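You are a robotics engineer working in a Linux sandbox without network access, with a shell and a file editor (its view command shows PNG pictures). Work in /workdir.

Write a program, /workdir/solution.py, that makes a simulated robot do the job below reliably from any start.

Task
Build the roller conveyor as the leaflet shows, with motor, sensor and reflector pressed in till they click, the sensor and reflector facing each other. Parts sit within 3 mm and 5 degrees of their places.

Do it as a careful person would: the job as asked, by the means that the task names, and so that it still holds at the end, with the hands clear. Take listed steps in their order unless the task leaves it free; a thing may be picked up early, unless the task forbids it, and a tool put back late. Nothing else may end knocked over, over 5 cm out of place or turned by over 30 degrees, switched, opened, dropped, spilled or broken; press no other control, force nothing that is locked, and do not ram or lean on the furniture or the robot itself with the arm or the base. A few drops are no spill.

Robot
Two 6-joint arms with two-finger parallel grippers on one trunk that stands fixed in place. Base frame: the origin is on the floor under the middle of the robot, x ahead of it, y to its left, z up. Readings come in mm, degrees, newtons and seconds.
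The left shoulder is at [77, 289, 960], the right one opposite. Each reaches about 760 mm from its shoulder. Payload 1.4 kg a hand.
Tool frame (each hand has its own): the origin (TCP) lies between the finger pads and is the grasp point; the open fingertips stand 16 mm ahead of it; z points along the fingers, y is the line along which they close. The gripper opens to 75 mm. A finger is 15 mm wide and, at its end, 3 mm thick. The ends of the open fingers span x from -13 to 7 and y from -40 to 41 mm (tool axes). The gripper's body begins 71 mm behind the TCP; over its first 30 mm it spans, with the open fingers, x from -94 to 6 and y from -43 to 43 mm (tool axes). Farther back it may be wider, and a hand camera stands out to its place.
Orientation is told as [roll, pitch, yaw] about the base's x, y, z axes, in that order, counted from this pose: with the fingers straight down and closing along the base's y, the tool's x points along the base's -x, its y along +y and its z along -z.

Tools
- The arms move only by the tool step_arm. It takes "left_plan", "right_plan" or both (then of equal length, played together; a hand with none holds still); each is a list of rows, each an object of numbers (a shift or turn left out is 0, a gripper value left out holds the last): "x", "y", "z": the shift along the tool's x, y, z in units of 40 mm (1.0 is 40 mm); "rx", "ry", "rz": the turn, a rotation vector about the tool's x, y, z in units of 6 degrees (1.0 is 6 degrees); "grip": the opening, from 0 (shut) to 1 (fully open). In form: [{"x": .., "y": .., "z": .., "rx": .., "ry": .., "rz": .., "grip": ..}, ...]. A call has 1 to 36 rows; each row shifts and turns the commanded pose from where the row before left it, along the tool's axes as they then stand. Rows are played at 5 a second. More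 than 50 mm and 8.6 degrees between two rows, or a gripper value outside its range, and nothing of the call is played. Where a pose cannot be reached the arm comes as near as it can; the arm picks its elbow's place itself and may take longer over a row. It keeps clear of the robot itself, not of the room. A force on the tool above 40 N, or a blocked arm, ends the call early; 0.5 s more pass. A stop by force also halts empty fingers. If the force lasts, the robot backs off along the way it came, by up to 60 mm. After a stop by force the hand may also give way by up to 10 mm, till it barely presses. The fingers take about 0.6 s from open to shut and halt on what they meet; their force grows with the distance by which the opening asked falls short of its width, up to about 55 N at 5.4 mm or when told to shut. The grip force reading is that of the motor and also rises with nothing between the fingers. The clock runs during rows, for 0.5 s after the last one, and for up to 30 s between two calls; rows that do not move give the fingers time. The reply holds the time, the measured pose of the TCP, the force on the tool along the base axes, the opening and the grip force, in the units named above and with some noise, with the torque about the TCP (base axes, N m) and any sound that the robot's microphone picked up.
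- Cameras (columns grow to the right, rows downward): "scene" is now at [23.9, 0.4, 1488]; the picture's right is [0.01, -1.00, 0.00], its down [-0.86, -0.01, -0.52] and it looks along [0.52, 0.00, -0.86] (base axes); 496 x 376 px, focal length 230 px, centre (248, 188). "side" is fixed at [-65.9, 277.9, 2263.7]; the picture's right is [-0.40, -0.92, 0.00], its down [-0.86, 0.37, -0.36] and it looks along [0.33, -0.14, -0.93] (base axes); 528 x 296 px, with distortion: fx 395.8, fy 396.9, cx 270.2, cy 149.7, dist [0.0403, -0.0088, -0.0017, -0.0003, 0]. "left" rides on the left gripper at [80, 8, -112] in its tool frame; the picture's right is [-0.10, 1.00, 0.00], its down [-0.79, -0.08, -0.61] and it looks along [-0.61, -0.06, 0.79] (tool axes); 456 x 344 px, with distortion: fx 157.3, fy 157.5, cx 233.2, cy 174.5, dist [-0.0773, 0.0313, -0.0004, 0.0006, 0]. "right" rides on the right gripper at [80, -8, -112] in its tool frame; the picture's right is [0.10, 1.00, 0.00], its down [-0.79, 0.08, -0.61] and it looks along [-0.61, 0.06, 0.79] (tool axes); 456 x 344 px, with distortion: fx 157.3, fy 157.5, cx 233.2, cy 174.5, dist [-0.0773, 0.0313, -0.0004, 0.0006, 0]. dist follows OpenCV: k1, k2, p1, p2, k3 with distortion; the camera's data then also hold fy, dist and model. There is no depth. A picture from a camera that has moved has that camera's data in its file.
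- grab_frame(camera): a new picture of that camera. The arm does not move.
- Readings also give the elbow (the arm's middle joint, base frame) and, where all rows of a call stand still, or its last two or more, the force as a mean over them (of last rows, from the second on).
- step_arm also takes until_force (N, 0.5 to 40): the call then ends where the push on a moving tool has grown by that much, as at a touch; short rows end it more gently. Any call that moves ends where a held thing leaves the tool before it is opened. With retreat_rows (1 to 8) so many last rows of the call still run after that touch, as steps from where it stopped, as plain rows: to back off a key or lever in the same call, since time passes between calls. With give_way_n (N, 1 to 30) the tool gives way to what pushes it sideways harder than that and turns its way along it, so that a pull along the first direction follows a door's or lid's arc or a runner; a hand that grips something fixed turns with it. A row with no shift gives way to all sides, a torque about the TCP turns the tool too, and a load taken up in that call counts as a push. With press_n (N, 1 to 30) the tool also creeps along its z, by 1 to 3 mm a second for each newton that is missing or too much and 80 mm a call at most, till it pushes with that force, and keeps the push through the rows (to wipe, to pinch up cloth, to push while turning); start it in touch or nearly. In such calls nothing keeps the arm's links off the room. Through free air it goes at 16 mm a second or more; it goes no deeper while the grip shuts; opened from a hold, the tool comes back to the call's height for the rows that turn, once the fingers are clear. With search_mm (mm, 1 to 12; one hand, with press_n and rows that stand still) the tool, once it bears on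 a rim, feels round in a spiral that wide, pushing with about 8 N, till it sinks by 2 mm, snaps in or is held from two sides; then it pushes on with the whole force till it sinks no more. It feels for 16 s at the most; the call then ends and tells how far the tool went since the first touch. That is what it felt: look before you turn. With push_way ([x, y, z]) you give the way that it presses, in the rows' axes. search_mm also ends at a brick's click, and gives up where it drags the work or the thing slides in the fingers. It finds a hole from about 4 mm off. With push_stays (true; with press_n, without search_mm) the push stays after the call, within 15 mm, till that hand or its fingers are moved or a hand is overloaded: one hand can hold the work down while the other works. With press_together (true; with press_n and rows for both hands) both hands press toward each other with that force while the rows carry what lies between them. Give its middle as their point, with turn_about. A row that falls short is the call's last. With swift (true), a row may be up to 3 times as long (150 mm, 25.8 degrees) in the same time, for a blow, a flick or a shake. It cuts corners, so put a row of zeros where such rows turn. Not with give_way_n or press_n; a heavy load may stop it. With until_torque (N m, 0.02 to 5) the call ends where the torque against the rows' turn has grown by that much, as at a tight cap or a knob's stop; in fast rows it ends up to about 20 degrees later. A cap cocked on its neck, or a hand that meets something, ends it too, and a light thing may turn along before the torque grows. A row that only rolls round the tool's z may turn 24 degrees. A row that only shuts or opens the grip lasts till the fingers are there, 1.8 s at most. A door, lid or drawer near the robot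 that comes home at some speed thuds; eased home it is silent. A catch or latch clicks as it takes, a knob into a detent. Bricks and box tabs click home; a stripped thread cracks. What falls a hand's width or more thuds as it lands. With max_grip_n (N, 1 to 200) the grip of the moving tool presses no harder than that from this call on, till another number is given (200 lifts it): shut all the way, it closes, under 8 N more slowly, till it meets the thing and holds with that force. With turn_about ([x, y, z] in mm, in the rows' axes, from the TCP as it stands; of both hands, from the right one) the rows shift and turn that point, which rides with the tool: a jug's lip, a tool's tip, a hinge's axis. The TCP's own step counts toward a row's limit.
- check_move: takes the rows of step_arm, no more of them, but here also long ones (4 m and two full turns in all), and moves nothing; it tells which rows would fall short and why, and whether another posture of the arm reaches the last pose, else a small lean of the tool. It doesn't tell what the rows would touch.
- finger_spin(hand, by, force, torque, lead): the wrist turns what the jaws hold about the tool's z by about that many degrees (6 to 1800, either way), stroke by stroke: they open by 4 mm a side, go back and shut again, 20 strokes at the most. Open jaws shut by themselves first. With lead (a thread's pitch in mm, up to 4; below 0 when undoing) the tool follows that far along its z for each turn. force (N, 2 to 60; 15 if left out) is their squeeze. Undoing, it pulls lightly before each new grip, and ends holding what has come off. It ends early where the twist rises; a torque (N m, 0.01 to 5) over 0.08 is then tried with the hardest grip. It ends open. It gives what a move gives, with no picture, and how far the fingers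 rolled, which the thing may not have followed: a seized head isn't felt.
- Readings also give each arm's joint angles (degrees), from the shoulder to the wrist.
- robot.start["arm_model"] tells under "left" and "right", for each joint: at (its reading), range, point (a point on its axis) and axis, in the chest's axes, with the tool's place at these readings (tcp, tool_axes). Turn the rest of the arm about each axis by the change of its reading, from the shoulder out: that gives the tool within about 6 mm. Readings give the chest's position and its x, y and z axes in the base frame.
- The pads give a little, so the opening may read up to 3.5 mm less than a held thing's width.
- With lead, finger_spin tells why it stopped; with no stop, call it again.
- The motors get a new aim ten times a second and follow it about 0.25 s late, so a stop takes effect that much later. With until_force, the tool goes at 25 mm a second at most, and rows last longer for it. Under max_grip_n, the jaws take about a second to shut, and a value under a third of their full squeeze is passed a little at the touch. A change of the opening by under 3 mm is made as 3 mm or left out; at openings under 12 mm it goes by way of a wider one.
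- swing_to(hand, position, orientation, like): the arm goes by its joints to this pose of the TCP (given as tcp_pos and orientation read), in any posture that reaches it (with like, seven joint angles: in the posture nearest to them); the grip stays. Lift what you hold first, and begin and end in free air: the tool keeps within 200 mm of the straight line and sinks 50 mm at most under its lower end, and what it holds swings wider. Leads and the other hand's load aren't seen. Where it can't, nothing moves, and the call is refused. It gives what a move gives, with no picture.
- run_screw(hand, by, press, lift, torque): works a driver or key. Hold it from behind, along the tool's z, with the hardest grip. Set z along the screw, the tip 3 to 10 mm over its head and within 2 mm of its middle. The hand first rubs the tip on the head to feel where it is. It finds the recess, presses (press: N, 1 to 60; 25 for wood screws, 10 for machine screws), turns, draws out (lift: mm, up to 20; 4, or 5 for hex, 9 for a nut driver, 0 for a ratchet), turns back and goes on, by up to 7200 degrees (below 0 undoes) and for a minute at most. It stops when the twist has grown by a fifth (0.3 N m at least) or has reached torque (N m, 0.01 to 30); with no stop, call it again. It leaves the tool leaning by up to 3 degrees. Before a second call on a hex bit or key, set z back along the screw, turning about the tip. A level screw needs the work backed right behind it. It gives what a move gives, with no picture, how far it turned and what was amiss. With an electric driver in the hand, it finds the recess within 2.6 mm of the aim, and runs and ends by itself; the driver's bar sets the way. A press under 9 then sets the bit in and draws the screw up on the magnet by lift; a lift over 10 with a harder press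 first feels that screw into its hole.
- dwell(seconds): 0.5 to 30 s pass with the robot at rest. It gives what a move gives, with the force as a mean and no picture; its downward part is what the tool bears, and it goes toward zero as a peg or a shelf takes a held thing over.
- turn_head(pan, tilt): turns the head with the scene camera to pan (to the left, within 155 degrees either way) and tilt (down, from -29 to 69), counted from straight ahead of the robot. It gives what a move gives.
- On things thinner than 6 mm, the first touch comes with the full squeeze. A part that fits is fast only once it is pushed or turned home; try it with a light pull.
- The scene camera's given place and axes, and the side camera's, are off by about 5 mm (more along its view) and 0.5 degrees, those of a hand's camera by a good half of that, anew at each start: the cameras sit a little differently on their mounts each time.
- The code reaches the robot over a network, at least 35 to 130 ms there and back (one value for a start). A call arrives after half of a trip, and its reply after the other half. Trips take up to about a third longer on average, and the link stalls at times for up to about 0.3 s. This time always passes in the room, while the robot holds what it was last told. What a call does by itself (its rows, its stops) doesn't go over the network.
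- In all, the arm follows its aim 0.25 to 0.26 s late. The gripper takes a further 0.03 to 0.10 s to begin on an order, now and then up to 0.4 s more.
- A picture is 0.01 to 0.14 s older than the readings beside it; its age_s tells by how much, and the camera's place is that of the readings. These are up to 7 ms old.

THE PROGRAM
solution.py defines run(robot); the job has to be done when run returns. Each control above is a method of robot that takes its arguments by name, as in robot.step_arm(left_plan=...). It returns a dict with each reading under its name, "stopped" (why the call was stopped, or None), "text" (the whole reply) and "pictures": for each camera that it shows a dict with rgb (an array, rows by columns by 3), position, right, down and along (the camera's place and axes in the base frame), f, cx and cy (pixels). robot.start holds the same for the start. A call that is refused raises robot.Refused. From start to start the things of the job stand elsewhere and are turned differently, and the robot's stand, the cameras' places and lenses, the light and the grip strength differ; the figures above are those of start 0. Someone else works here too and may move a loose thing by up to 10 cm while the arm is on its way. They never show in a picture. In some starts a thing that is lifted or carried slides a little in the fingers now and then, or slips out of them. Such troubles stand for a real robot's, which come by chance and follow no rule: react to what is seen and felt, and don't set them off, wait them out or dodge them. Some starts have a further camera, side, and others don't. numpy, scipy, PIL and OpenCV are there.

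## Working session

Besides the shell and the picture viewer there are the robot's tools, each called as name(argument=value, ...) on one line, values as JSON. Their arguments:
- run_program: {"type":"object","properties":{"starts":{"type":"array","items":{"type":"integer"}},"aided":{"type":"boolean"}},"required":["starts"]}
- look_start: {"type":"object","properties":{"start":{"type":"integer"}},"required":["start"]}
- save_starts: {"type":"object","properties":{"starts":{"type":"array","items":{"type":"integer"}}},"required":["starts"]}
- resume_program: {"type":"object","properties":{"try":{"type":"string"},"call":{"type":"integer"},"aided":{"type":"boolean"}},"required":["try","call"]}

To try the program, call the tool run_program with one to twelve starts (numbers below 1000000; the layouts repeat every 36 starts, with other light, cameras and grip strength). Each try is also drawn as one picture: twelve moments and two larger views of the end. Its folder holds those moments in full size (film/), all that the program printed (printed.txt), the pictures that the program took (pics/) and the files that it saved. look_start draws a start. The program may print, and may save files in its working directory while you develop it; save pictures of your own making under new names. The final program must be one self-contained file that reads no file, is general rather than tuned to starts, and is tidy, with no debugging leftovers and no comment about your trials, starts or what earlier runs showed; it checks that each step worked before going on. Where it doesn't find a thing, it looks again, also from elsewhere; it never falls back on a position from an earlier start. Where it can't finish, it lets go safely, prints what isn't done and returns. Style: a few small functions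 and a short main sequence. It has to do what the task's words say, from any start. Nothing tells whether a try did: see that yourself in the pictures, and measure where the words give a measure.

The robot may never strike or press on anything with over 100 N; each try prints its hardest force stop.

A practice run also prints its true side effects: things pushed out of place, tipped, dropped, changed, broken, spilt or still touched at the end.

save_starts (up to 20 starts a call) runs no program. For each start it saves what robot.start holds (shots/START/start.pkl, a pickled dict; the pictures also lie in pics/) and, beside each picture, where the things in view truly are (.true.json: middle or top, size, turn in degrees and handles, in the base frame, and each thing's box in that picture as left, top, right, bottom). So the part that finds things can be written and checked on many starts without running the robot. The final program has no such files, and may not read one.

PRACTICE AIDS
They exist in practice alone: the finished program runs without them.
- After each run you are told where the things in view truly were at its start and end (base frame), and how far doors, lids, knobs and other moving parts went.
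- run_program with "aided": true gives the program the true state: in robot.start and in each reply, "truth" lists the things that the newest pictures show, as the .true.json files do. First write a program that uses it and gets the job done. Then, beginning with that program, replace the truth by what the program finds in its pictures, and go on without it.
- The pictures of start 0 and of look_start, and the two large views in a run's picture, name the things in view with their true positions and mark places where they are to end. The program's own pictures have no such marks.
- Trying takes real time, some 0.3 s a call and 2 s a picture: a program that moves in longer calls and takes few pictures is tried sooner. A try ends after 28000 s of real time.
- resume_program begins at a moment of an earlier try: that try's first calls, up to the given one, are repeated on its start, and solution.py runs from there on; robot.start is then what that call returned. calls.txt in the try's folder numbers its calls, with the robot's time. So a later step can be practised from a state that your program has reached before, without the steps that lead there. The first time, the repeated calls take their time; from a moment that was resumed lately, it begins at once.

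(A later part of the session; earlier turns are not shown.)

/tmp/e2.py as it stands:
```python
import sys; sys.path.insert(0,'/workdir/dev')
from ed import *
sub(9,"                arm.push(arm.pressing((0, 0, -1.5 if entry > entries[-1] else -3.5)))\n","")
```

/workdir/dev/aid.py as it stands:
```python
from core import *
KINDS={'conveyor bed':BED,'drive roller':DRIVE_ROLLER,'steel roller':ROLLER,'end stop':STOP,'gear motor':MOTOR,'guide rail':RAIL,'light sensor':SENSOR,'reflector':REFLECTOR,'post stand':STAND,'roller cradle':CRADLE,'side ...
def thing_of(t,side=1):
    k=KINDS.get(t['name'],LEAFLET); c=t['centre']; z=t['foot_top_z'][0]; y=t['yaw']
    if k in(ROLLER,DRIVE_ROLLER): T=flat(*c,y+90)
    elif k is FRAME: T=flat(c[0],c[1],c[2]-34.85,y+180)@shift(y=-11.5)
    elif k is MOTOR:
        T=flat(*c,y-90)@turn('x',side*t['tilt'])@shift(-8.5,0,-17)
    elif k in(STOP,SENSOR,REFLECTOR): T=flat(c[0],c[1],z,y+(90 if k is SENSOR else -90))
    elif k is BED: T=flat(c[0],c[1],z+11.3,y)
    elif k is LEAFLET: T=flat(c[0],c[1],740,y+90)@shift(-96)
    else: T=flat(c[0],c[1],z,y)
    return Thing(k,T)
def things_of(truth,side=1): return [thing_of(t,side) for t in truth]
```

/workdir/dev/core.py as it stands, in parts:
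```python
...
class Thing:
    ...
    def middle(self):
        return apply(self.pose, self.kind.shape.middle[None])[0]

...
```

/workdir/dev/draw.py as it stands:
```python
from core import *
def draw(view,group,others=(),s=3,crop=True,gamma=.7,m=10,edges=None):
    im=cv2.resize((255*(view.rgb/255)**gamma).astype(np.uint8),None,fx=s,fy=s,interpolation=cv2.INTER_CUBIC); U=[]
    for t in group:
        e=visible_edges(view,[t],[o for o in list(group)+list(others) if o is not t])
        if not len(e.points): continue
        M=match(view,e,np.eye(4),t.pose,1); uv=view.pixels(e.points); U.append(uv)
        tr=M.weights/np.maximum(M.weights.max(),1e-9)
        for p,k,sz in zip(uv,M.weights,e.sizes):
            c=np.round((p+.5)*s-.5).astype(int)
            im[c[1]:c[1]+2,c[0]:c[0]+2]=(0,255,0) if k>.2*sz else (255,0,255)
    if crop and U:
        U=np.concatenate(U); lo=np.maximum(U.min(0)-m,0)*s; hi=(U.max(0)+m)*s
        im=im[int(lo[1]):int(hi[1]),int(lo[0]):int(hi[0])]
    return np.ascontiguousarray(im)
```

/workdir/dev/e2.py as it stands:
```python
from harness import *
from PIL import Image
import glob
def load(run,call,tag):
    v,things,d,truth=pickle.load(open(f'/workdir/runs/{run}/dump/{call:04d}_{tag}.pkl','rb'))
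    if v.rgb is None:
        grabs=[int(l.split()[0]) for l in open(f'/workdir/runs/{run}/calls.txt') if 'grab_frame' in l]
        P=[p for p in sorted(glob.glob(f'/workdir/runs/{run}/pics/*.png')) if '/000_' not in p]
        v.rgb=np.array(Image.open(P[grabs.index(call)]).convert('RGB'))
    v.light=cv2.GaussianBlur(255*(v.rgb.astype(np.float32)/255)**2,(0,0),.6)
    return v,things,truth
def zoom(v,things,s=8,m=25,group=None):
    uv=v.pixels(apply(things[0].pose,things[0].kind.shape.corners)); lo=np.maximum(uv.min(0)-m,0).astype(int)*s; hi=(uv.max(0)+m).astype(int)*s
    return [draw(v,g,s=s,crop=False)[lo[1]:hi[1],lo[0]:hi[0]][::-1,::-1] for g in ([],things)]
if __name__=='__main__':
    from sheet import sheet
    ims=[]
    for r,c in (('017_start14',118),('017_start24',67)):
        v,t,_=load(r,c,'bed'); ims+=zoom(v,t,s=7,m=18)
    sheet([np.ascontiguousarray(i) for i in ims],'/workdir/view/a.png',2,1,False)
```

```bash
cd /workdir; cat src/p2_arm.py src/p6_hand.py
```

```text
# ---------------------------------------------------------------- the arms

class Chain:
    """Kinematics of one arm. Joints count alike for both arms, from the upright reference posture."""

    REFERENCE = np.array([0, 0, 90, 90, 90, 0.0])
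    USED = [0, 1, 3, 4, 5, 6]

    def __init__(self, start, side):
        model = start['arm_model'][side]
        points, axes = (np.array(model[k], float)[self.USED] for k in ('point', 'axis'))
        points += start['chest position']
        tcp = np.add(model['tcp'], start['chest position'])
        for i, angle in enumerate(self.REFERENCE - np.array(model['at'])[self.USED]):
            R = cv2.Rodrigues(axes[i] * np.radians(angle))[0]
            tcp = R @ (tcp - points[i]) + points[i]
            points[i + 1:] = (points[i + 1:] - points[i]) @ R.T + points[i]
            axes[i + 1:] = axes[i + 1:] @ R.T
        self.sign = np.sign(axes.sum(1))
        self.base = np.r_[points[0, :2], points[1, 2]]
        self.place = shift(*self.base)
        wrist = np.r_[points[3, :2], points[4, 2]]
        self.links = np.diff([self.base, points[1], points[2], points[3], wrist, tcp], axis=0) * [1, 0, 1]
        self.low, self.high = np.sort(self.joints(np.array(model['range']).T), axis=0)
        self.low[2] = -71      # the elbow is almost straight there

    def joints(self, reading):
        return (np.array(reading)[..., self.USED] - self.REFERENCE) * self.sign

    def frames(self, q):
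        """The frames of the six joints and of the tool."""
        q = np.asarray(q, float)
        T, out = self.place, []
        for i, (axis, link) in enumerate(zip('zyyyxz', [np.zeros(3), *self.links[:4], np.zeros(3)])):
            T = T @ shift(*link) @ turn(axis, q[..., i])
            out.append(T)
        return np.stack(out + [T @ shift(*self.links[4]) @ DOWN], -3)

    def pose(self, q):
        return self.frames(q)[..., 6, :, :]

    def solve(self, T):
        """Joint angles for tool poses, NaN where the arm is too short."""
        W = inv(self.place) @ T @ DOWN @ shift(*-self.links[4])
        x, y, z = np.moveaxis(W[..., :3, 3], -1, 0)
        heading = np.arctan2(y, x)
        M = turn('z', -np.degrees(heading)) @ W
        pitch = np.arctan2(M[..., 0, 2], M[..., 2, 2])
        r = np.hypot(x, y) - self.links[0, 0] - self.links[3, 2] * np.sin(pitch)
        z = z - self.links[3, 2] * np.cos(pitch)
        a, b = norm(self.links[1]), norm(self.links[2])
        with np.errstate(invalid='ignore'):
            bend = np.arccos((r * r + z * z - a * a - b * b) / (2 * a * b))
        shoulder = np.arctan2(r, z) - np.arctan2(b * np.sin(bend), a + b * np.cos(bend))
        elbow = bend - np.arctan2(self.links[2, 0], self.links[2, 2])
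        return np.degrees(np.stack([heading, shoulder, elbow, pitch - shoulder - elbow,
                                    -np.arcsin(np.clip(M[..., 1, 2], -1, 1)),
                                    np.arctan2(M[..., 1, 0], M[..., 1, 1])], -1))

    def levers(self, q, point):
        """Rows of [motion of the point in mm, axis] for a radian of each joint."""
        F = self.frames(q)[..., :6, :, :]
        axes = np.stack([F[..., i, :3, k] for i, k in enumerate([2, 1, 1, 1, 0, 2])], -2)
        return np.concatenate([np.cross(axes, np.asarray(point)[..., None, :] - F[..., :3, 3]), axes], -1)


STIFFNESS = np.array([80, 80, 80, 10, 10, 10]) * 1000.0      # N mm per radian
PLAY = np.array([0.17, 0, 0, 0, 0, 0])                       # degrees that a motor turns either way before its link follows


def paced(path, top=8.0):
    """Joint vectors along a path, one a row, that gather speed and lose it gently."""
    path = np.array(path)
    way = np.r_[0, np.cumsum(np.abs(np.diff(path, axis=0) * [1, 1, 1, 1.3, 1.3, 0.9]).max(1) + 1e-9)]
    steps = [0.5]
    while 2 * sum(steps) < way[-1]:
        steps.append(min(steps[-1] + 1.3, top))
    marks = np.cumsum(steps + steps[::-1] if way[-1] > 0.6 else [1])
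    return list(np.array([np.interp(marks * way[-1] / marks[-1], way, joint) for joint in path.T]).T)


class Drive:
    """Moves one arm's joints, as they are read. Friction makes each joint trail its aim by a band."""

    def __init__(self, robot, side):
        self.robot, self.side = robot, side
        self.model = Chain(robot.start, side)
        self.q = self.reading = self.aim = self.model.joints(robot.start[side + '_joint angles'])
        self.read(robot.start)
        self.bias = np.zeros(6)      # the middle of the band, from the reading
        self.clicked = False
        self.lost = False            # after a stop the aim is known only roughly

    def read(self, reply):
        roll, pitch, yaw = reply[self.side + '_orientation']
        T = shift(*reply[self.side + '_tcp_pos']) @ turn('z', yaw) @ turn('y', pitch) @ turn('x', roll) @ DOWN
        rough, fine = self.model.joints(reply[self.side + '_joint angles']), self.model.solve(T)
        self.accept(fine if np.abs(fine - rough).max() < 0.3 else rough)
        self.width = reply[self.side + '_grip_width']

    def accept(self, reading):
        self.reading, self.q = reading, np.clip(self.q, reading - PLAY, reading + PLAY)

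    @property
    def band(self):
        reach = norm(self.model.frames(self.q)[3, :2, 3] - self.model.base[:2])
        return np.array([0.47, np.interp(reach, (270, 490), (0.95, 1.5)), 0.7, 0.62, 0.6, 0.5])

    def grip(self, opening):
        self.play([self.aim] * 2, opening)

    def relax(self):
        """Stop pushing."""
        self.play(np.linspace(self.aim, self.q + self.bias, 3)[1:])

    def bend(self, force, point):
        """How far the joints' springs bend when a point that rides with the tool pushes with this force."""
        return np.degrees(self.model.levers(self.q, apply(self.model.pose(self.q), point[None])[0])[:, :3] @ force / STIFFNESS)

    def push(self, *bends):
        """Press on what the tool touches, by aiming each joint beyond its place."""
        aims = self.q + self.bias + bends + np.clip(3 * np.array(bends), -self.band, self.band)
        self.play([*np.linspace(self.aim, aims[0], 5)[1:], *aims, aims[-1]])

    def swing(self, q):
        """Go to these joints through free air; afterwards the aim is known exactly."""
        T = self.model.pose(q) @ DOWN
        angles = np.degrees([np.arctan2(T[2, 1], T[2, 2]), -np.arcsin(T[2, 0]), np.arctan2(T[1, 0], T[0, 0])])
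        like = np.insert(q * self.model.sign + Chain.REFERENCE, 2, 0).tolist()
        with contextlib.suppress(self.robot.Refused):
            self.read(self.robot.swing_to(hand=self.side, position=T[:3, 3].tolist(), orientation=angles.tolist(), like=like))
            self.aim, self.bias, self.lost = q, np.zeros(6), False

    def play(self, aims, opening=None):
        """Send the aim through these joint vectors, one row each or more where a step is too long."""
        rows, last = [], self.aim
        for aim in np.clip(aims, self.model.low + 1, self.model.high - 1):
            poses = self.model.pose(np.linspace(last, aim, 9))
            mm, degrees = 8 * np.max([gap(A, B) for A, B in zip(poses, poses[1:])], 0)
            count = int(max(mm / 45, degrees / 8, np.abs(aim - last).max() / 9)) + 1
            rows += list(np.linspace(last, aim, count + 1)[1:])
            last = aim
        for first in range(0, len(rows), 36):
            part = np.array([self.aim] + rows[first:first + 36])
            poses = self.model.pose(part)
            steps = [untwist(T) / np.repeat([40, np.radians(6)], 3) for T in inv(poses[:-1]) @ poses[1:]]
            plan = [dict(zip(('x', 'y', 'z', 'rx', 'ry', 'rz'), s.tolist())) for s in steps]
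            if opening is not None:
                plan[0]['grip'] = float(opening) / 75
            reply = self.robot.step_arm(**{self.side + '_plan': plan})
            self.read(reply)
            self.aim = part[-1]
            self.clicked |= bool(re.search('heard:.*(snap|click)', reply['text']))
            trace(self, part, reply)  #dbg
            if reply['stopped']:
                self.aim, self.bias, self.lost = self.reading, np.zeros(6), True
            elif 'out of reach' in reply['text']:
                self.lost = True
                self.swing(self.q + max(0, -62 - self.q[2]) * np.array([0, -0.5, 1, -0.5, 0, 0]))
            if reply['stopped'] or 'out of reach' in reply['text']:
                raise Trouble(f'the {self.side} arm was held up')

    def follow(self, path, opening=None, bend=None):
        """Lead the joints along a path, each aim ahead of its joint by the band. In free air, learn where that lies."""
        band, before, last, lead, aims = self.band, self.q, self.q, np.zeros(6), []
        for q in path:
            goes = np.abs(q - last) > [0.03, 0.04, 0.04, 0.06, 0.06, 0.08]
            lead, last = np.where(goes, np.sign(q - last) * band, lead), np.where(goes, q, last)
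            aims.append(last + lead + self.bias + (0 if bend is None else bend))
        self.play(aims + aims[-1:], opening)
        if bend is None:
            ahead = self.aim - self.q
            went = ((self.q - before) * lead > 0) & (np.abs(self.q - before) > 0.1) & (np.abs(lead) >= band)
            self.bias = np.clip(self.bias + 0.4 * went * (ahead - lead - self.bias), ahead - 1.4 * band, ahead + 1.4 * band)
# ---------------------------------------------------------------- an arm with its camera

def finger_edges(opening):
    """Points on the fingers' outlines, in the tool's frame."""
    rows = []
    for a, b, count in (((4.9, 2.9, 16), (5.3, 7.7, -11.3), 6), ((5.3, 7.7, -11.3), (5.4, 22.9, -48), 10),
                        ((-12.2, -0.14, 8.8), (-49, 1.9, -32), 12)):
        for side in (1, -1):
            ends = (np.array([a, b]) + [0, opening / 2, 0]) * [1, side, 1]
            step = (ends[1] - ends[0]) / count
            rows += [np.r_[ends[0] + (k + 0.5) * step, step / norm(step), norm(step), 1] for k in range(count)]
    rows = np.array(rows)
    return Edges(rows[:, :3], rows[:, 3:6], rows[:, 6], rows[:, 7])


SHOULDER, WRIST = np.eye(6)[[1, 5]]
SCATTER = np.array([0.08, 0.15, 0.18, 0.14, 0.08, 0.08])     # degrees by which a joint misses a small move


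class Arm(Drive):
    """An arm whose readings are corrected by what its camera has seen. Poses and joints here are the true ones."""

    def __init__(self, robot, side):
        super().__init__(robot, side)
        self.chain = Chain(robot.start, side)
        self.mount = inv(self.model.pose(self.reading)) @ camera_pose(robot.start['pictures'][side])
        self.errors = np.zeros(24)    # joint offsets, their sag under the arm's weight, camera's and base's misplacement
        self.table = None            # the table's colour to this camera
        self.load = None             # the thing in the hand
        self.grasp = None            # which of its grasps that is
        self.hold = None             # its pose in the tool's frame
        self.partner = None          # the other arm

    def true_joints(self, q, errors=None):
        errors = self.errors if errors is None else errors
        weight = self.model.levers(q, (self.model.pose(q) @ shift(-40, 0, -90))[..., :3, 3])[..., 2]
        return q + errors[:6] + errors[6:12] * weight / 400

    def camera(self, q, errors=None):
        errors = self.errors if errors is None else errors
        base = self.model.place @ twist(errors[18:]) @ inv(self.model.place)
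        return base @ self.model.pose(self.true_joints(q, errors)) @ twist(errors[12:18]) @ self.mount

    def as_read(self, joints):
        q = joints - self.errors[:6]
        return q + joints - self.true_joints(q)

    @property
    def joints(self):
        return self.true_joints(self.q)

    @property
    def pose(self):
        return self.chain.pose(self.joints)

    @property
    def held(self):
        return self.pose @ self.hold

    def balls(self, postures):
        return arm_balls(self.chain, np.array(postures), np.full(len(postures), self.width + 2))

    def room(self, postures, opening, things):
        """The least gap to the things in each posture."""
        openings = np.full(len(postures), opening)
        return np.minimum(clearance(arm_balls(self.chain, postures, openings), things),
                          np.maximum(off_mount(self, postures, openings) - 3, 0.5))

    def body(self, postures, margin=0):
        """The room that this arm takes up in some postures, as a thing for the other arm to keep clear of."""
        upper = moved(self.chain.frames(postures[0])[1], np.array([(0, 0, z, 55.0) for z in (90, 180, 264)]))
        balls = np.r_[upper, self.balls(postures)[:, np.r_[:BULKY, BULKY:115:4]].reshape(-1, 4)]
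        return Thing(Bulk(np.c_[balls[:, :3], 0 * balls[:, :3], balls[:, 3] + margin]), np.eye(4))

    def look(self):
        """A view from the hand's camera, with both hands masked out."""
        view = View(self.robot.grab_frame(camera=self.side)['pictures'][self.side])
        q = self.model.solve(view.pose @ inv(self.mount))
        self.accept(q if np.abs(q - self.reading).max() < 3 else self.reading)
        view.q, view.opening, view.pose = self.q, self.width, self.camera(self.q)
        for side in (1, -1):
            finger = [(x, side * (self.width / 2 + y), z) for z, back, thick in [(16, -6, 3)] + FINGER[3:] + [(-58, -94, 26)]
                      for x in (back, 5.5) for y in (0, thick)]
            view.outline(apply(self.pose, np.array(finger)), view.mask, grow=1)
        view.outline(apply(self.pose, box('black', (-94, 8), 46, (-101, -55)).corners), view.mask)
        view.cover(self.partner.balls([self.partner.joints])[0])
        return view

    def joints_for(self, poses):
        joints = self.chain.solve(np.array(poses))
        if np.isnan(joints).any():
            raise Trouble(f'the {self.side} arm does not reach')
        return joints

    def glide(self, poses, bend=None):
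        """Move the tool through these poses."""
        self.follow(self.as_read(np.array(paced([self.joints, *self.joints_for(poses)], 3))), bend=bend)

    def pressing(self, force):
        """The bend of the joints that makes the held part push with this force."""
        return self.bend(np.array(force, float), self.hold[:3, 3])

    def miss(self, goal, point):
        """The twist, about a point, that is still wanting to a pose."""
        return untwist(shift(*-point) @ goal @ inv(self.pose) @ shift(*point))

    def nudge(self, goal, point, within, arms, way=(0, 0, 1)):
        """Move the tool towards a pose, as judged at a point, with those joints that are worth their scatter.

        Turns count with the arms as levers; a miss along the way on which the tool will come down counts little.
        Return False if it is near enough already."""
        scale = np.diag([1, 1, 0.5 if way[2] == 1 else 0.2, *arms])
        scale[:2, 2] = -np.divide(way[:2], way[2])
        levers, miss = scale @ self.chain.levers(self.joints, point).T * np.pi / 180, scale @ self.miss(goal, point)
        if norm(miss) < within:
            return False
        options = []
        for used in np.array(list(itertools.product((0, 1), repeat=6))[1:]):
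            step = np.linalg.lstsq(levers * used, miss, rcond=None)[0]
            options.append((norm(levers @ step - miss) ** 2 + norm(levers * used * SCATTER) ** 2, step))
        self.follow(paced([self.q, self.q + min(options, key=lambda option: option[0])[1]], 3))
        note('nudge', miss[:3], miss[3:], list(min(options, key=lambda option: option[0])[1]))  #dbg
        return True

    def settle(self, goal, within, arms=(20, 20, 20)):
        for round_ in range(5):
            self.nudge(goal, goal[:3, 3], within * max(1, round_ - 1), arms)

    def rub(self, force):
        """Press the held part down while a growing sideways force circles round, so that it finds its way in."""
        angles, sizes = np.arange(30) * 0.63, np.r_[np.linspace(1, 2.6, 27), 1.5, 0.5, 0]
        self.push(*[self.pressing((size * np.cos(a), size * np.sin(a), -force)) + WRIST * size * np.sin(1.5 * a) / 3
                    for a, size in zip(angles, sizes)])

    def dip(self, depth, point):
        """Lower a point on the tool by the shoulder alone. The other joints stay stuck, so the way is exact."""
        angle = np.degrees(-depth / self.chain.levers(self.joints, point)[1, 2])
        self.follow(np.linspace(self.q, self.q + SHOULDER * angle, 5)[1:], bend=0)

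    def over(self, tool, height):
        """The pose at a height over a tool pose, drawn in if need be."""
        return self.chain.pose(self.raised(self.joints_for(tool), tool[2, 3] + height)[-1]) if height > 0 else shift(z=height) @ tool

    def rise(self, height, opening=None):
        path = self.raised(self.joints, self.pose[2, 3] + height)
        self.follow(self.as_read(np.array(paced(path, 3))), opening)
        if self.lost:
            self.swing(self.q)

    def raised(self, joints, height):
        """Postures that lift the tool straight up to a height, drawn in as far as the arm's length asks."""
        T, path = self.chain.pose(joints), [joints]
        inward = self.chain.base[:2] - T[:2, 3]
        pulls = np.outer(np.arange(0, 200, 3), inward / norm(inward)).T
        for rise in np.linspace(0, height - T[2, 3], max(0, int(np.ceil((height - T[2, 3]) / 35))) + 1)[1:]:
            options = self.chain.solve(shift(*pulls, rise) @ T)
            path += list(np.clip(options[options[:, 2] > min(joints[2] + rise / 10, -54)][:1], self.chain.low + 4, self.chain.high - 4))
        return path

    def tucked(self, joints):
        T = shift(*self.chain.base[:2], 0) @ turn('z', joints[0]) @ flat(340, 0, TABLE + 250, joints[5] * -1) @ DOWN
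        return self.chain.solve(T)

    def route(self, goal, things):
        """The lowest way to these joints on which the arm and its load keep clear of all things."""
        options = [(height, ()) for height in (0, 90, 140, 190, 250)] + [(250, tucks) for tucks in ((0,), (1,), (0, 1))]
        best, partner = (-np.inf, None), self.partner.body([self.partner.joints], 15)
        for height, tucks in options:
            up, down = self.raised(self.joints, TABLE + height), self.raised(goal, TABLE + height)[::-1]
            corners = [up[-1]] + [self.tucked((self.joints, goal)[i]) for i in tucks] + [down[0]]
            across = np.concatenate([np.linspace(a, b, int(np.abs(b - a).max() / 1.5) + 2)
                                     for a, b in zip(corners, corners[1:])])
            room = np.minimum(self.room(across, self.width + 2, things),
                              clearance(self.balls([*up, *across[::2], *down]), [partner], 0).min())
            if self.load:
                room = np.minimum(room, clearance(moved(self.chain.pose(across) @ self.hold, self.load.kind.balls), things))
            if room.min() > best[0]:
                best = room.min(), paced(up, 5) + paced(corners) + paced(down, 5)
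            if room.min() > 35:
                break
        if best[0] < 0:
            raise Trouble(f'no clear way for the {self.side} arm')
        return best[1]

    def travel(self, pose, things, opening=None):
        self.bias = self.bias * (0.2 if gap(self.pose, pose)[0] > 200 else 1)
        self.follow(self.as_read(np.array(self.route(self.joints_for(pose), things))), opening)
        if self.lost or not self.load and self.room([self.joints], self.width, things) > 30:
            self.swing(self.q)

    def rest_pose(self):
        side = np.sign(self.chain.base[1])
        return flat(200, 560 * side, 980, 60 * side) @ DOWN


def viewpoint(arm, points, distance, things, screens, swivel=0, slant=20, safety=25, across=None):
    """A clear and easy tool pose from which the camera sees some points past the screens, and its cost.

    The view is to come from a side (swivel), or else to cross another line of sight."""
    target = points.mean(0)
    heading = np.degrees(np.arctan2(*(target - arm.chain.base)[1::-1]))
    yaw, pitch, aim, scale = (v.ravel() for v in np.meshgrid(range(-90, 91, 15), range(-56, 33, 8), (2, 12, 22), (1, 1.2, 1.5, 1.9)))
    eye = shift(*arm.mount[:3, 3]) @ turn('y', -aim) @ shift(z=distance * scale)
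    poses = shift(*target) @ turn('z', heading + yaw) @ turn('y', pitch) @ DOWN @ shift(*-eye[:, :3, 3].T)
    eyes = (poses @ arm.mount)[:, :3, 3]
    if across is None:
        cost = ((aim - pitch - slant) / 15) ** 2 + ((yaw - swivel) / 35) ** 2 + 10 * (scale - 1)
    else:
        cost = ((aim - pitch - slant) / 25) ** 2 + 12 * ((eyes - target) @ across / (distance * scale)) ** 2 + 5 * (scale - 1)
    cost += ((aim - 14) / 15) ** 2 + strain(arm.chain, arm.chain.solve(poses))
    best = np.inf, 0
    for some in np.split(np.argsort(cost), range(200, len(cost), 200)):
        if cost[some[0]] < best[0]:
            total = cost[some] + effort(arm, poses[some], 75, things, safety) + 12 * screened(eyes[some], points, screens)
            best = min(best, (total.min(), some[total.argmin()]))
    return poses[best[1]], best[0]


# ---------------------------------------------------------------- calibration on the bed

ERROR_MEANS = np.r_[np.zeros(7), -0.25, -0.2, -0.6, -1.2, np.zeros(9), -3, 0, -0.014, 0]
ERROR_SPREADS = np.r_[1.5, 0.8, 0.8, 2.5, 2.5, 2.5, 0.01, 0.2, 0.25, 0.3, 0.8, 0.01,
                      3, 3, 3, 0.004, 0.004, 0.004, 11, 9, 3, 0.006, 0.006, 1e-4]

Sighting = namedtuple('Sighting', 'q relative root')     # joints as read, the bed from the camera, and its weight


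def root_of(information):
    return np.linalg.cholesky(information + 1e-9 * np.eye(6)).T


def sight_bed(view, bed, others):
    """Where the camera sees the bed, when the arm may still be some degrees off."""
    leeway, eye, fits = (15, 15, 15, 4, 4, 4), view.pose, []
    for a, b in sorted(itertools.product(range(-9, 10, 3), repeat=2), key=norm):
        view.pose = eye @ turn('x', a) @ turn('y', b)
        found = fit([view], [bed], bed.pose, leeway, COARSE, others)
        fits.append((found.quality * found.size, inv(found.motion) @ view.pose))
        if found.quality > 0.65 and found.size > 100:
            break
    view.pose = max(fits, key=lambda f: f[0])[1]
    found = fit([view], [bed], bed.pose, leeway, FINE, others)
    view.pose = inv(found.motion) @ view.pose
    return Sighting(view.q, inv(view.pose) @ bed.pose, root_of(found.information)) if found.quality > 0.55 else None


def sight_fingers(arm, views):
    """How the camera sits on the hand, from the fingers' outlines: a twist and its weight."""
    views = [copy.copy(view) for view in views]
    for view in views:
        view.pose = arm.mount
    found = fit(views, [], np.eye(4), (2, 2, 3, 0.25, 0.25, 0.25), COARSE[2:] + FINE[3:],
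                edges=[finger_edges(view.opening) for view in views])
    return untwist(inv(found.motion)), root_of(found.information) * np.sqrt(3 / len(views))


def calibrate(arm, sightings, fingers, bed):
    """Set the arm's errors so that it puts the bed where that is, from every viewpoint."""
    def misfit(errors):
        cameras = arm.camera(np.array([s.q for s in sightings]), errors)
        rows = [0.5 * s.root @ untwist(inv(camera @ s.relative) @ bed.pose) for s, camera in zip(sightings, cameras)]
        return np.concatenate(rows + [fingers[1] @ (errors[12:18] - fingers[0]), (errors - ERROR_MEANS) / ERROR_SPREADS])

    slopes = np.array([misfit(arm.errors + step) for step in np.diag(ERROR_SPREADS) / 100] - misfit(arm.errors)).T * 100
    for _ in range(8):
        rest = misfit(arm.errors)
        pull = slopes.T / np.sqrt(1 + (rest / 2) ** 2)
        arm.errors = arm.errors - ERROR_SPREADS * np.linalg.solve(pull @ slopes, pull @ rest)
    arm.chain.place = arm.model.place @ twist(arm.errors[18:])


BED_VIEWS = [(360, 0, 20), (300, 60, 40), (300, -60, 40), (270, 70, 0), (270, -70, 0), (250, 0, 45), (250, 0, -5),
             (230, 90, 22), (230, -90, 22)]      # distance, swivel and slant


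def learn_arm(arm, bed, things):
    """Look at the bed from all sides and calibrate the arm. Return whether enough views have shown it."""
    views, sightings = [], []
    for distance, swivel, slant in BED_VIEWS:
        pose, cost = viewpoint(arm, bed.middle[None], distance, things, [], swivel, slant, 20 if len(sightings) > 1 else 50)
        if np.isfinite(cost):
            with contextlib.suppress(Trouble):
                arm.travel(pose, things)
            views.append(arm.look())
            sighting = sight_bed(views[-1], bed, [t for t in things if t is not bed])
            if sighting:
                sightings.append(sighting)
                calibrate(arm, sightings, sight_fingers(arm, views), bed)
    arm.table = table_colour(views)
    return len(sightings) > 3
```

```bash
cd /workdir; cat src/p5_vision.py; cat dev/harness.py; cat dev/sm.py; cat dev/pic.py
```

```text
# ---------------------------------------------------------------- fitting shapes to the edges in pictures

def camera_pose(picture):
    u, _, v = np.linalg.svd(np.array([picture[k] for k in ('right', 'down', 'along')]).T)
    T = shift(*picture['position'])
    T[:3, :3] = u @ v
    return T


class View:
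    """A picture with its camera, and a mask of the pixels that show the room."""

    def __init__(self, picture):
        self.rgb, self.pose = picture['rgb'], camera_pose(picture)
        self.f = np.array([picture['f'], picture.get('fy', picture['f'])])
        self.centre = np.array([picture['cx'], picture['cy']]) - 0.5
        self.dist = np.array(picture.get('dist', np.zeros(5)), float)
        self.light = cv2.GaussianBlur(255 * (self.rgb.astype(np.float32) / 255) ** 2, (0, 0), 0.6)
        rows, columns = np.indices(self.rgb.shape[:2])
        self.mask = np.uint8(norm((np.dstack([columns, rows]) - self.centre) / self.f, axis=2) < 1.25)
        self.mask[:3] = self.mask[-3:] = self.mask[:, :3] = self.mask[:, -3:] = 0

    def pixels(self, points, pose=None):
        x, y, z = np.moveaxis(apply(inv(self.pose if pose is None else pose), points), -1, 0)
        x, y = np.clip(np.array([x, y]) / np.maximum(z, 1e-3), -9, 9)
        r = np.minimum(x * x + y * y, 4)
        k1, k2, p1, p2, k3 = self.dist
        g = 1 + r * (k1 + r * (k2 + r * k3))
        return np.stack([x * g + 2 * p1 * x * y + p2 * (r + 2 * x * x),
                         y * g + p1 * (r + 2 * y * y) + 2 * p2 * x * y], -1) * self.f + self.centre

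    def outline(self, points, mask, value=0, grow=2):
        """Paint the outline of a convex body into a mask."""
        hull = cv2.convexHull(self.pixels(points).round().astype(np.int32))
        cv2.fillConvexPoly(mask, hull, value)
        cv2.polylines(mask, [hull], True, value, 2 * grow + 1)

    def cover(self, balls):
        """Mask out what lies behind these balls."""
        star = np.array(list(itertools.product((-1, 0, 1), repeat=3)))
        star = star / np.maximum(norm(star, axis=1), 1)[:, None]
        for ball in balls[apply(inv(self.pose), balls[:, :3])[:, 2] > balls[:, 3] + 10]:
            self.outline(ball[:3] + (ball[3] + 2) * star, self.mask, grow=1)


def sample(image, pixels, how=cv2.INTER_LINEAR):
    grid = np.atleast_3d(pixels.T).T if pixels.ndim == 2 else pixels
    values = cv2.remap(image, np.ascontiguousarray(grid, np.float32), None, how) if pixels.size else image[:1, :0]
    return values[0] if pixels.ndim == 2 else values


def unhidden(view, points, things):
    """Which of these points the camera can see past the hand and the things."""
    seen = sample(view.mask, view.pixels(points), cv2.INTER_NEAREST) > 0
    for thing in things:
        shape, back = thing.kind.shape, inv(thing.pose)
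        eye, local = (back @ view.pose)[:3, 3], apply(back, points)
        rays = (local - eye) / norm(local - eye, axis=1)[:, None]
        near = np.flatnonzero(seen & (norm(np.cross(rays, shape.middle - eye), axis=1) < shape.radius))
        if len(near):
            seen[near] = ~shape.hides(eye, local[near])
    return seen


Edges = namedtuple('Edges', 'points tangents lengths sizes')


def visible_edges(view, group, others=()):
    """The edge points of a group of things that show in a view. Creases count less than outlines."""
    rows = []
    for thing in group:
        shape = thing.kind.shape
        a, b = (((inv(thing.pose) @ view.pose)[:3, 3] - shape.points) * shape.normals).sum(-1)
        shown = np.where(shape.smooth, a * b < 0, (a > 0) | (b > 0))
        rows.append(np.c_[apply(thing.pose, shape.points), shape.tangents @ thing.pose[:3, :3].T, shape.lengths,
                          np.where((a * b < 0) | shape.drawn, 1, 0.3)][shown])
    rows = np.concatenate(rows)
    rows = rows[unhidden(view, rows[:, :3], [*group, *others])]
    return Edges(rows[:, :3], rows[:, 3:6], rows[:, 6], rows[:, 7])


def nearest_edge(view, pixels, normals, blur):
    """How far along each normal the likeliest edge lies, and how far to trust it."""
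    steps = np.arange(-int(2.5 * blur + 2), int(2.5 * blur + 2) + 0.1, 0.5)
    lines, aside = pixels[:, None] + steps[:, None] * normals[:, None], normals[:, None, ::-1] * [-1.2, 1.2]
    light = sum(sample(view.light, lines + k * aside) for k in (-1, 0, 1)) / 3
    slope = norm(light[:, 2:] - light[:, :-2], axis=2) / 1.73
    a, b, c = slope[:, :-2], slope[:, 1:-1], slope[:, 2:]
    peak = (b > a) & (b >= c)
    offsets = steps[2:-2] + 0.25 * peak * (c - a) / np.maximum(2 * b - a - c, 1e-6)
    contrast = b / (2 * light[:, 2:-2].mean(2) + 12.5)
    trust = peak * contrast ** 2 / (contrast ** 2 + 0.035 ** 2) * np.exp(-0.5 * (offsets / blur) ** 2)
    rank = trust * np.sqrt(contrast)
    best = np.arange(len(rank)), rank.argmax(1)
    return offsets[best], trust[best] * rank[best] / (rank.sum(1) + 1e-9)


Match = namedtuple('Match', 'slopes offsets weights size')


def match(view, edges, motion, frame, blur):
    """Compare edge points, moved by a motion, with the picture. Slopes are pixels per twist of the moved frame."""
    if not len(edges.points):
        return Match(np.zeros((0, 6)), np.zeros(0), np.zeros(0), 0.0)
    local, frame = apply(inv(frame), edges.points), motion @ frame
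    pixels = view.pixels(apply(frame, local + 0.1 * np.eye(4)[:, None, 1:]))
    pixels, slopes = pixels[0], np.moveaxis(pixels[1:] - pixels[0], 0, -1) * 10
    along = (slopes @ (edges.tangents @ (inv(motion) @ frame)[:3, :3])[..., None])[..., 0]
    scale = norm(along, axis=1) + 1e-9
    normals = along[:, ::-1] * [1, -1] / scale[:, None]
    offsets, trust = nearest_edge(view, pixels, normals, blur)
    across, sizes = (normals[:, None] @ slopes)[:, 0], edges.sizes * np.minimum(scale * edges.lengths / 3, 1.5)
    return Match(np.c_[across, np.cross(local, across)], offsets, trust * sizes, sizes.sum())


Fit = namedtuple('Fit', 'motion quality size information')
COARSE, FINE = (5, 5, 3.5, 3.5, 2.5, 2, 1.4, 1, 1), (2, 1.4, 1.4, 1, 1, 1)


def doubt(view, frame):
    """The covariance that remains however many edges one view matches: mostly of the distance."""
    sight = np.r_[(inv(frame) @ view.pose)[:3, 3], 0, 0, 0]
    return np.diag(np.repeat([0.3, 0.017], 3) ** 2) + np.outer(sight, sight) * 0.02 ** 2


def fit(views, group, frame, leeway, blurs=FINE, others=(), edges=None, wary=False):
    """The motion that lays a group of things onto their edges in the views.

    The leeway tells how far, in mm and degrees along the axes of the frame, the group is likely to be off."""
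    prior, state = np.diag(1 / (np.array(leeway) * np.repeat([1, np.pi / 180], 3)) ** 2), np.eye(4)
    edges = edges or [visible_edges(view, group, others) for view in views]
    for blur in blurs:
        matches = [match(view, e, frame @ state @ inv(frame), frame, blur) for view, e in zip(views, edges)]
        information, pull = np.zeros((6, 6)), -prior @ untwist(state)
        for view, m in zip(views, matches):
            weighted = m.slopes.T * m.weights / blur ** 2
            weighted = np.linalg.solve(np.eye(6) + wary * weighted @ m.slopes @ doubt(view, frame), weighted)
            information, pull = information + weighted @ m.slopes, pull + weighted @ m.offsets
        state = state @ twist(np.linalg.solve(information + prior, pull))
    size = sum(m.size for m in matches)
    return Fit(frame @ state @ inv(frame), sum(m.weights.sum() for m in matches) / (size + 1e-9), size, information)
import os; os.environ['OMP_NUM_THREADS']=os.environ['OPENBLAS_NUM_THREADS']='1'
START=int(os.getcwd().split('start')[-1].split('_')[0]) if 'start' in os.getcwd() else -1
import pickle,time,core,traceback,copyreg
from aid import *
from draw import draw
from PIL import Image
KN={k.name:k for k in vars(core).values() if isinstance(k,Kind)}
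def kind_named(n): return KN[n]
copyreg.pickle(Kind,lambda k:(kind_named,(k.name,)))
class Rec:
    def __init__(s,r,n=0): s.r=r; s.start=r.start; s.Refused=r.Refused; s.n=n; s.t=0; s.truth=[]; s.pic=None
    def __reduce__(s): return (str,('robot',))
    def __getattr__(s,k):
        def f(**a):
            r=getattr(s.r,k)(**a); s.n+=1; s.t=r.get('time_s',s.t)
            if k=='grab_frame': s.truth=r.get('truth') or []
            x=r['text']
            odd=[l for l in x.splitlines() if l.strip() and not l.startswith(('left_','right_','chest','head pan','time','left joints','right joints','stops so far'))]
            if odd and k!='grab_frame': core.note('EVENT',k,odd)
            return r
        return f
def fmt(a):
    if isinstance(a,np.ndarray):
        if a.shape==(6,): a=np.r_[a[:3],np.degrees(a[3:])]
        return '['+' '.join(f'{v:.1f}' for v in a.ravel())+']'
    if isinstance(a,(float,np.floating)): return f'{a:.2f}'
    if isinstance(a,list): return '['+' '.join(map(fmt,a))+']'
    return str(a)
def setup(robot,n=0):
    R=Rec(robot,n); f=open('notes.txt','w'); os.makedirs('ov',exist_ok=True); os.makedirs('dump',exist_ok=True)
    def note(*a,truth=None,view=None,dump=None):
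        s=' '.join(map(fmt,a))
        if truth is not None:
            C=[t for t in things_of(R.truth) if t.kind is truth.kind]
            if C: s+=' off '+fmt(min((truth.middle-t.middle for t in C),key=norm))
        if view is not None and a[0] in('bed','both','check'):
            T=things_of(R.truth); part=view[1][0]; bed=next(t for t in view[1] if t.kind is BED)
            tb=[t for t in T if t.kind is BED]; tp=[t for t in T if t.kind is part.kind]
            if tb and tp:
                tp=min(tp,key=lambda t:norm(t.middle-part.middle)); t=apply(inv(tb[0].pose),tp.middle[None])[0]
                s+=' true '+fmt(t)+' err '+fmt(apply(inv(bed.pose),part.middle[None])[0]-t)
        if view is not None:
            try: Image.fromarray(draw(view[0],view[1],s=2,crop=False)[::-1,::-1]).save(f'ov/{R.n:04d}_{a[0]}.jpg',quality=88)
            except Exception as e: s+=f' (draw {e})'
            v=copy.copy(view[0]); v.light=v.tones=None
            pickle.dump((v,view[1],dump,R.truth),open(f'dump/{R.n:04d}_{a[0]}.pkl','wb'))
        print(R.n,f'{R.t:.0f}s',s,file=f,flush=True)
    g=open('trace.txt','w')
    def trace(a,part,r):
        z=lambda v:' '.join(f'{x:.2f}' for x in v)
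        print(R.n,a.side[0],len(part)-1,'q',z(a.q),'lag',z(a.aim-a.q),'bias',z(a.bias),'F',r[a.side+'_force'],'w',a.width,file=g,flush=True)
        if r['stopped'] or 'out of reach' in r['text']: print(part.round(1),file=g,flush=True)
    core.note=note; core.trace=trace; core.print=lambda *a:None; return R
def measure(cell,R):
    cell.overview(); T=things_of(R.truth); beds=[t for t in T if t.kind is BED]; out=[]
    if not beds: return
    for st in STEPS:
        seat=Thing(st.kind,beds[0].pose@st.seat); C=[(t,r) for t,r in zip(T,R.truth) if t.kind is st.kind]
        if not C: out.append(st.kind.name[-6:]+' ?'); continue
        t,r=min(C,key=lambda c:norm(c[0].middle-seat.middle)); d=(t.middle-seat.middle)@beds[0].pose[:3,:3]
        m=180 if st.kind.half_turn else 360; y=(yaw_of(t.pose)-yaw_of(seat.pose)+m/2)%m-m/2
        out.append(f'{st.kind.name[-6:]} {d[0]:.1f},{d[1]:.1f},{d[2]:.1f} y{y:.0f} t{r.get("tilt")}')
    core.note('END',' | '.join(out))
def job(robot,resume=None,upto=13,troubles=4,skip=()):
    if resume:
        cell,first,n=pickle.load(open(resume,'rb')); R=setup(robot,n); cell.robot=R
        for a in cell.arms: a.robot=R
    else: R=setup(robot); cell=Cell(R); first=-1
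    rec=core.recover; count=[0]
    def recover(c):
        count[0]+=1
        if count[0]>troubles: raise SystemError('too many troubles')
        rec(c)
    core.recover=recover
    try:
        for i in range(first,upto):
            if i<0: get_to_know(cell); continue
            if i in skip: continue
            pickle.dump((cell,i,R.n),open(f'step{i}.pkl','wb')); core.note('STEP',i,STEPS[i].kind.name)
            count[0]=0; install(cell,STEPS[i])
        print('built',round(time.process_time()))
    except (Trouble,SystemError) as t: print('not finished:',i,t); return
    measure(cell,R)
# one-line-per-step summary of runs
import sys,glob,re,os
for d in sorted(sum((glob.glob(f'/workdir/runs/{a}*') for a in sys.argv[1:]),[])):
    if not os.path.exists(d+'/notes.txt'): continue
    print('==',os.path.basename(d)); out=[]; cur=None
    for l in open(d+'/notes.txt'):
        p=l.split(); k=p[2]
        if k=='STEP': cur=dict(n=p[3],name=p[-1],call=p[0],t=p[1],ev=[],a=0,g=0); out.append(cur)
        elif cur is None:
            if k in('EVENT','TROUBLE'): print('  ',l.strip()[:120])
        elif k=='END': print('  ',l.strip())
        elif k=='aimed': cur['a']+=1
        elif k=='gripped': cur['g']+=1
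        elif k=='TROUBLE': cur['ev'].append(f'@{p[0]} '+' '.join(p[3:]).replace('the ',''))
        elif k=='EVENT': cur['ev'].append(f'@{p[0]} '+('snap' if 'snap' in l else ' '.join(p[4:])[:50]))
        elif k=='check' and p[3]!='True': cur['ev'].append(f'@{p[0]} check false')
        elif k=='watch' and p[3]=='inf': cur['ev'].append('nowatch')
    print('  '+' | '.join(f"{c['n']}:{c['name'][:4]}@{c['call']} g{c['g']}a{c['a']}"+(' ['+'; '.join(c['ev'])+']' if c['ev'] else '') for c in out), 'end', p[0],p[1])
import sys,glob,re,numpy as np
from PIL import Image
from sheet import sheet
def pic(run,call):
    d=f'/workdir/runs/{run}'; calls=[int(l.split()[0]) for l in open(d+'/calls.txt') if 'grab_frame' in l]
    fs=sorted((f for f in glob.glob(d+'/pics/*.png') if not f.split('/')[-1].startswith('000')),key=lambda f:int(f.split('/')[-1].split('_')[0]))
    return fs[calls.index(call)]
if __name__=='__main__':
    ims=[]
    for a in sys.argv[3:]:
        run,c=a.split(':'); f=pic(run.replace('s','_start'),int(c)); im=np.array(Image.open(f).convert('RGB')); ims.append(im if 'scene' in f else np.ascontiguousarray(im[::-1,::-1]))
    sheet(ims,'/workdir/view/a.png',int(sys.argv[1]),float(sys.argv[2]),False)
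```

```bash
cd /workdir; grep -v -E "nudge|refresh|find |view " runs/029_start13/notes.txt | sed -n 1,60p | cut -c1-170; grep grab runs/029_start13/calls.txt | awk '$1>95 && $1<140{printf "%s ", $1}'
```

```text
20 54s EVENT step_arm [left hand out of reach, approached as far as the arm can: row 30 (row 30: the arm would meet the robot's body; short by 6.0 mm and 0.0 degrees)]
68 168s follow 0.86 0.28 off [-0.6 2.5 -0.4]
68 168s STEP 0 motor
71 173s spot [214.0 536.7 748.1] guide rail True
71 173s twins [1.15] [0] [1.15]
74 178s spot [589.5 487.8 765.5] side frame True
74 178s twins [0.71 0.42] [0 0] [0.71 0.42]
77 184s spot [478.6 127.7 754.4] motor True
77 184s twins [0.76 0.59 0.59 1.02] [0.49 0.17 -0.26 0.85] [1.25 0.76 0.33 1.87]
82 198s spot [216.1 -51.3 750.7] drive roller True
82 198s twins [1.34] [0] [1.34]
85 206s spot [464.4 -110.5 799.9] sensor True
85 206s twins [0.99 1.04] [0.51 0.64] [1.50 1.68]
88 210s spot [615.0 -121.7 750.7] steel roller True
88 210s twins [0.97] [0] [0.97]
91 215s spot [318.9 -139.8 744.3] cradle True
91 215s twins [1.28] [0] [1.28]
94 220s spot [308.5 -335.9 750.8] steel roller True
94 220s twins [0.94] [0] [0.94]
99 232s twins [1.01 0.77 0.59 0.65] [0.93 0.58 0.23 -0.22] [3.81 2.59 1.58 0.77]
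99 232s take motor 16.71 left 140 50.00
102 246s twins [0.95 0.59 0.50 0.58] [0.93 0.69 0.40 0.00] [5.70 3.88 2.47 1.35]
104 248s close 30 0.81 81.32 [-0.0 -0.5 -1.7 0.1 0.0 -0.1]
104 248s close 30 0.81 153.66 [-0.1 -0.3 -1.0 0.1 -0.0 -0.1]
106 250s close 0 0.76 93.37 [-0.1 -0.6 -0.4 0.0 -0.1 -0.0]
106 250s close 0 0.79 247.02 [-0.0 -0.2 -0.2 0.1 -0.0 -0.0]
106 250s twins [0.72 0.38 0.40 0.35] [0.73 0.45 0.28 0.00] [7.15 4.71 3.14 1.70]
107 252s gripped 29.40 30 [-0.3 -0.4 -1.1 0.1 0.1 0.1]
109 254s load 0.78 0 [-0.3 0.1 -0.3 0.1 -0.3 -0.0] 29.40
109 254s detour inf 10.23
112 273s load 0.79 0 [-0.0 0.1 0.0 0.1 -0.1 0.0] 29.40
115 278s down 2 [-1.7 1.4 0.4 0.1 0.3 0.2]
116 280s down 6 [-2.9 1.3 0.6 0.1 0.9 -0.3]
123 294s twins [1.06 0.83 0.63 0.62] [0.90 0.53 0.23 -0.17] [1.97 1.35 0.86 0.45]
123 294s take motor 16.74 left 140 50.00
126 309s twins [0.98 0.64 0.57 0.59] [0.92 0.68 0.42 0.00] [3.86 2.67 1.85 1.04]
128 311s close 30 0.82 81.60 [0.4 -0.2 -1.7 0.1 0.0 -0.2]
128 311s close 30 0.82 153.63 [0.2 -0.1 -1.1 0.1 -0.0 -0.2]
130 313s close 0 0.79 94.35 [-0.1 -0.7 -0.3 0.1 -0.2 0.1]
130 313s close 0 0.79 247.87 [0.0 -0.3 -0.2 0.1 -0.1 0.1]
130 313s twins [0.71 0.39 0.43 0.35] [0.76 0.42 0.26 0.00] [5.33 3.48 2.55 1.39]
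131 314s gripped 29.40 30 [0.4 0.8 -0.0 0.1 -0.1 0.3]
133 316s load 0.84 0 [-0.2 0.1 -0.1 0.1 -0.1 -0.1] 29.40
133 316s detour inf 10.62
136 334s load 0.78 0 [-0.0 0.1 0.1 0.1 -0.2 -0.0] 29.40
138 338s down 2 [-0.6 0.0 0.2 -0.1 0.0 -0.2]
139 340s down 6 [-1.7 0.1 0.8 0.2 1.1 -0.4]
146 354s twins [1.06 0.83 0.64 0.63] [0.90 0.51 0.21 -0.19] [1.96 1.34 0.85 0.45]
146 354s take motor 16.75 left 140 50.00
149 368s twins [0.97 0.64 0.57 0.61] [0.92 0.68 0.43 0.00] [3.85 2.67 1.84 1.06]
151 370s close 30 0.80 82.09 [-0.2 -0.9 -1.8 0.1 0.1 0.0]
151 370s close 30 0.81 154.12 [-0.2 -0.4 -1.0 0.1 0.0 -0.0]
153 372s close 0 0.77 93.13 [0.6 -0.7 -0.3 0.1 -0.2 0.4]
153 372s close 0 0.78 247.79 [0.2 -0.1 0.1 0.1 -0.1 0.2]
153 372s twins [0.69 0.37 0.40 0.35] [0.71 0.35 0.23 0.00] [5.24 3.40 2.48 1.41]
154 374s gripped 29.40 30 [0.7 -1.2 -0.2 -0.0 0.1 0.1]
156 376s load 0.83 0 [-0.4 0.1 -0.1 0.1 -0.1 0.0] 29.40
156 376s detour inf 10.55
159 393s load 0.78 0 [-0.0 0.1 0.2 0.1 -0.3 0.0] 29.40
162 398s down 2 [-1.2 -0.1 0.2 0.2 0.9 -0.4]
99 102 104 106 109 112 123 126 128 130 133 136 
```

```bash
cd /workdir/dev; python pic.py 3 1 029s13:99 029s13:106 029s13:109 029s13:112 029s13:123 029s13:126; cat > t13.py <<'EOF'
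from harness import *
import e2
for call,tag in ((106,'close'),(109,'load'),(112,'load'),(128,'close'),(136,'load')):
    v,th,d,truth=pickle.load(open(f'/workdir/runs/029_start13/dump/{call:04d}_{tag}.pkl','rb'))
    p=th[0].pose
    print(call,tag,'up-axis of part in world',p[:3,2].round(2),'x',p[:3,0].round(2),'mid',th[0].middle.round(0))
    print('   truth',[ {k:t[k] for k in t if k in('middle','tilt','turn','size')} for t in truth if 'motor' in t['name']])
EOF
python t13.py
```

```text
106 close up-axis of part in world [0.95 0.3  0.  ] x [ 0.3  -0.95 -0.  ] mid [480. 129. 751.]
   truth [{'size': [28.0, 56.0, 34.0], 'tilt': 90}]
109 load up-axis of part in world [ 0.95  0.3  -0.01] x [ 0.3  -0.95 -0.01] mid [476. 130. 789.]
   truth [{'size': [28.0, 56.0, 34.0], 'tilt': 91}]
112 load up-axis of part in world [0.39 0.21 0.89] x [ 0.49 -0.87 -0.01] mid [484. 271. 791.]
   truth [{'size': [28.0, 56.0, 34.0], 'tilt': 26}]
128 close up-axis of part in world [0.88 0.47 0.  ] x [ 0.47 -0.88 -0.  ] mid [505. 280. 752.]
   truth [{'size': [28.0, 56.0, 34.0], 'tilt': 90}]
136 load up-axis of part in world [0.4  0.21 0.89] x [ 0.49 -0.87 -0.01] mid [483. 271. 789.]
   truth [{'size': [28.0, 56.0, 34.0], 'tilt': 26}]
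```

View /workdir/view/a.png

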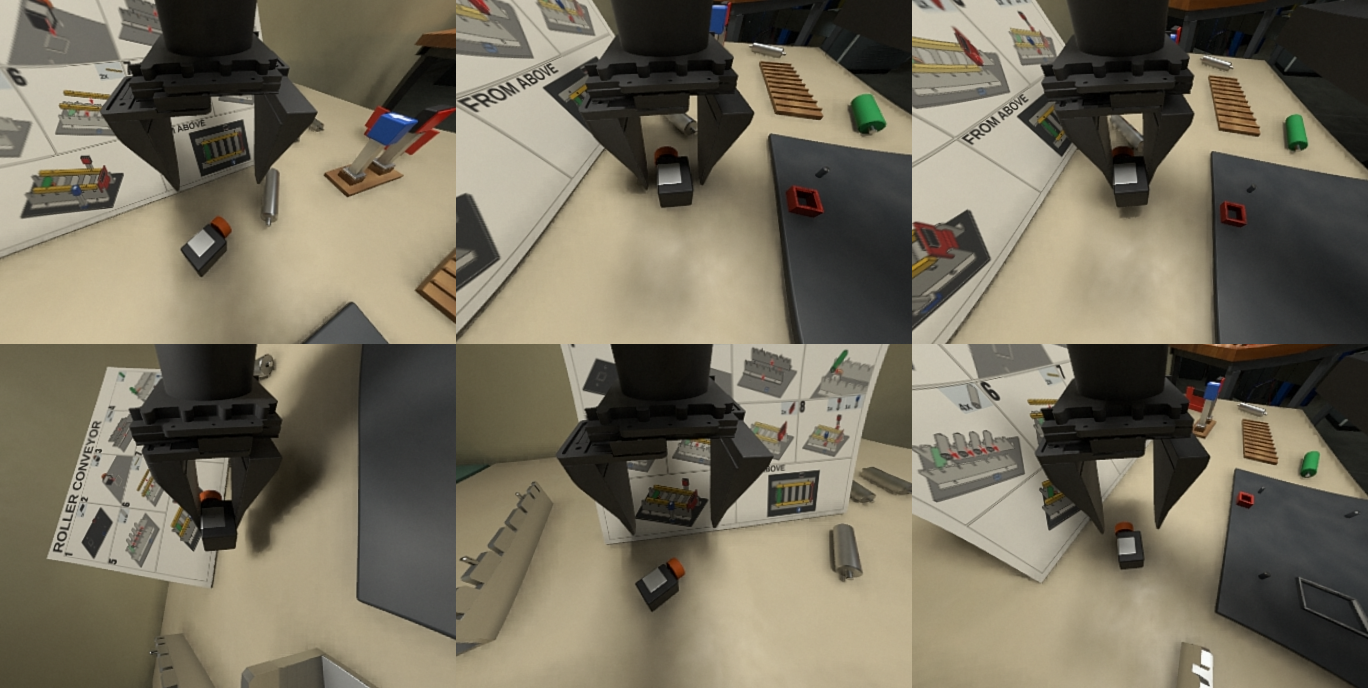

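```bash
cd /workdir/runs; ls -d 02[3-9]* | wc -l; for d in 02[3-9]*; do awk -v d=$d '$3=="STEP"{s=$5" "$6} /does not show|thud/{print d, s, $0}' $d/notes.txt 2>/dev/null | cut -c1-150; done; ls 029_start19; cat 029_start19/*.txt | grep -i -E "slip|slid " | head -5
```

```text
58
023_start7 motor  73 198s EVENT step_arm [heard: thud, thud]
029_start19 drive roller 296 561s EVENT step_arm [heard: thud stopped in row 25 (left hand): the held thing left the tool; the commanded pose is now t
calls.txt
dump
film
film.png
notes.txt
ov
pics
printed.txt
solution.py
step0.pkl
step1.pkl
step2.pkl
step3.pkl
trace.txt
147 319s slid 1 [-0.1 1.2 3.4 -5.7 6.2 0.4]
```

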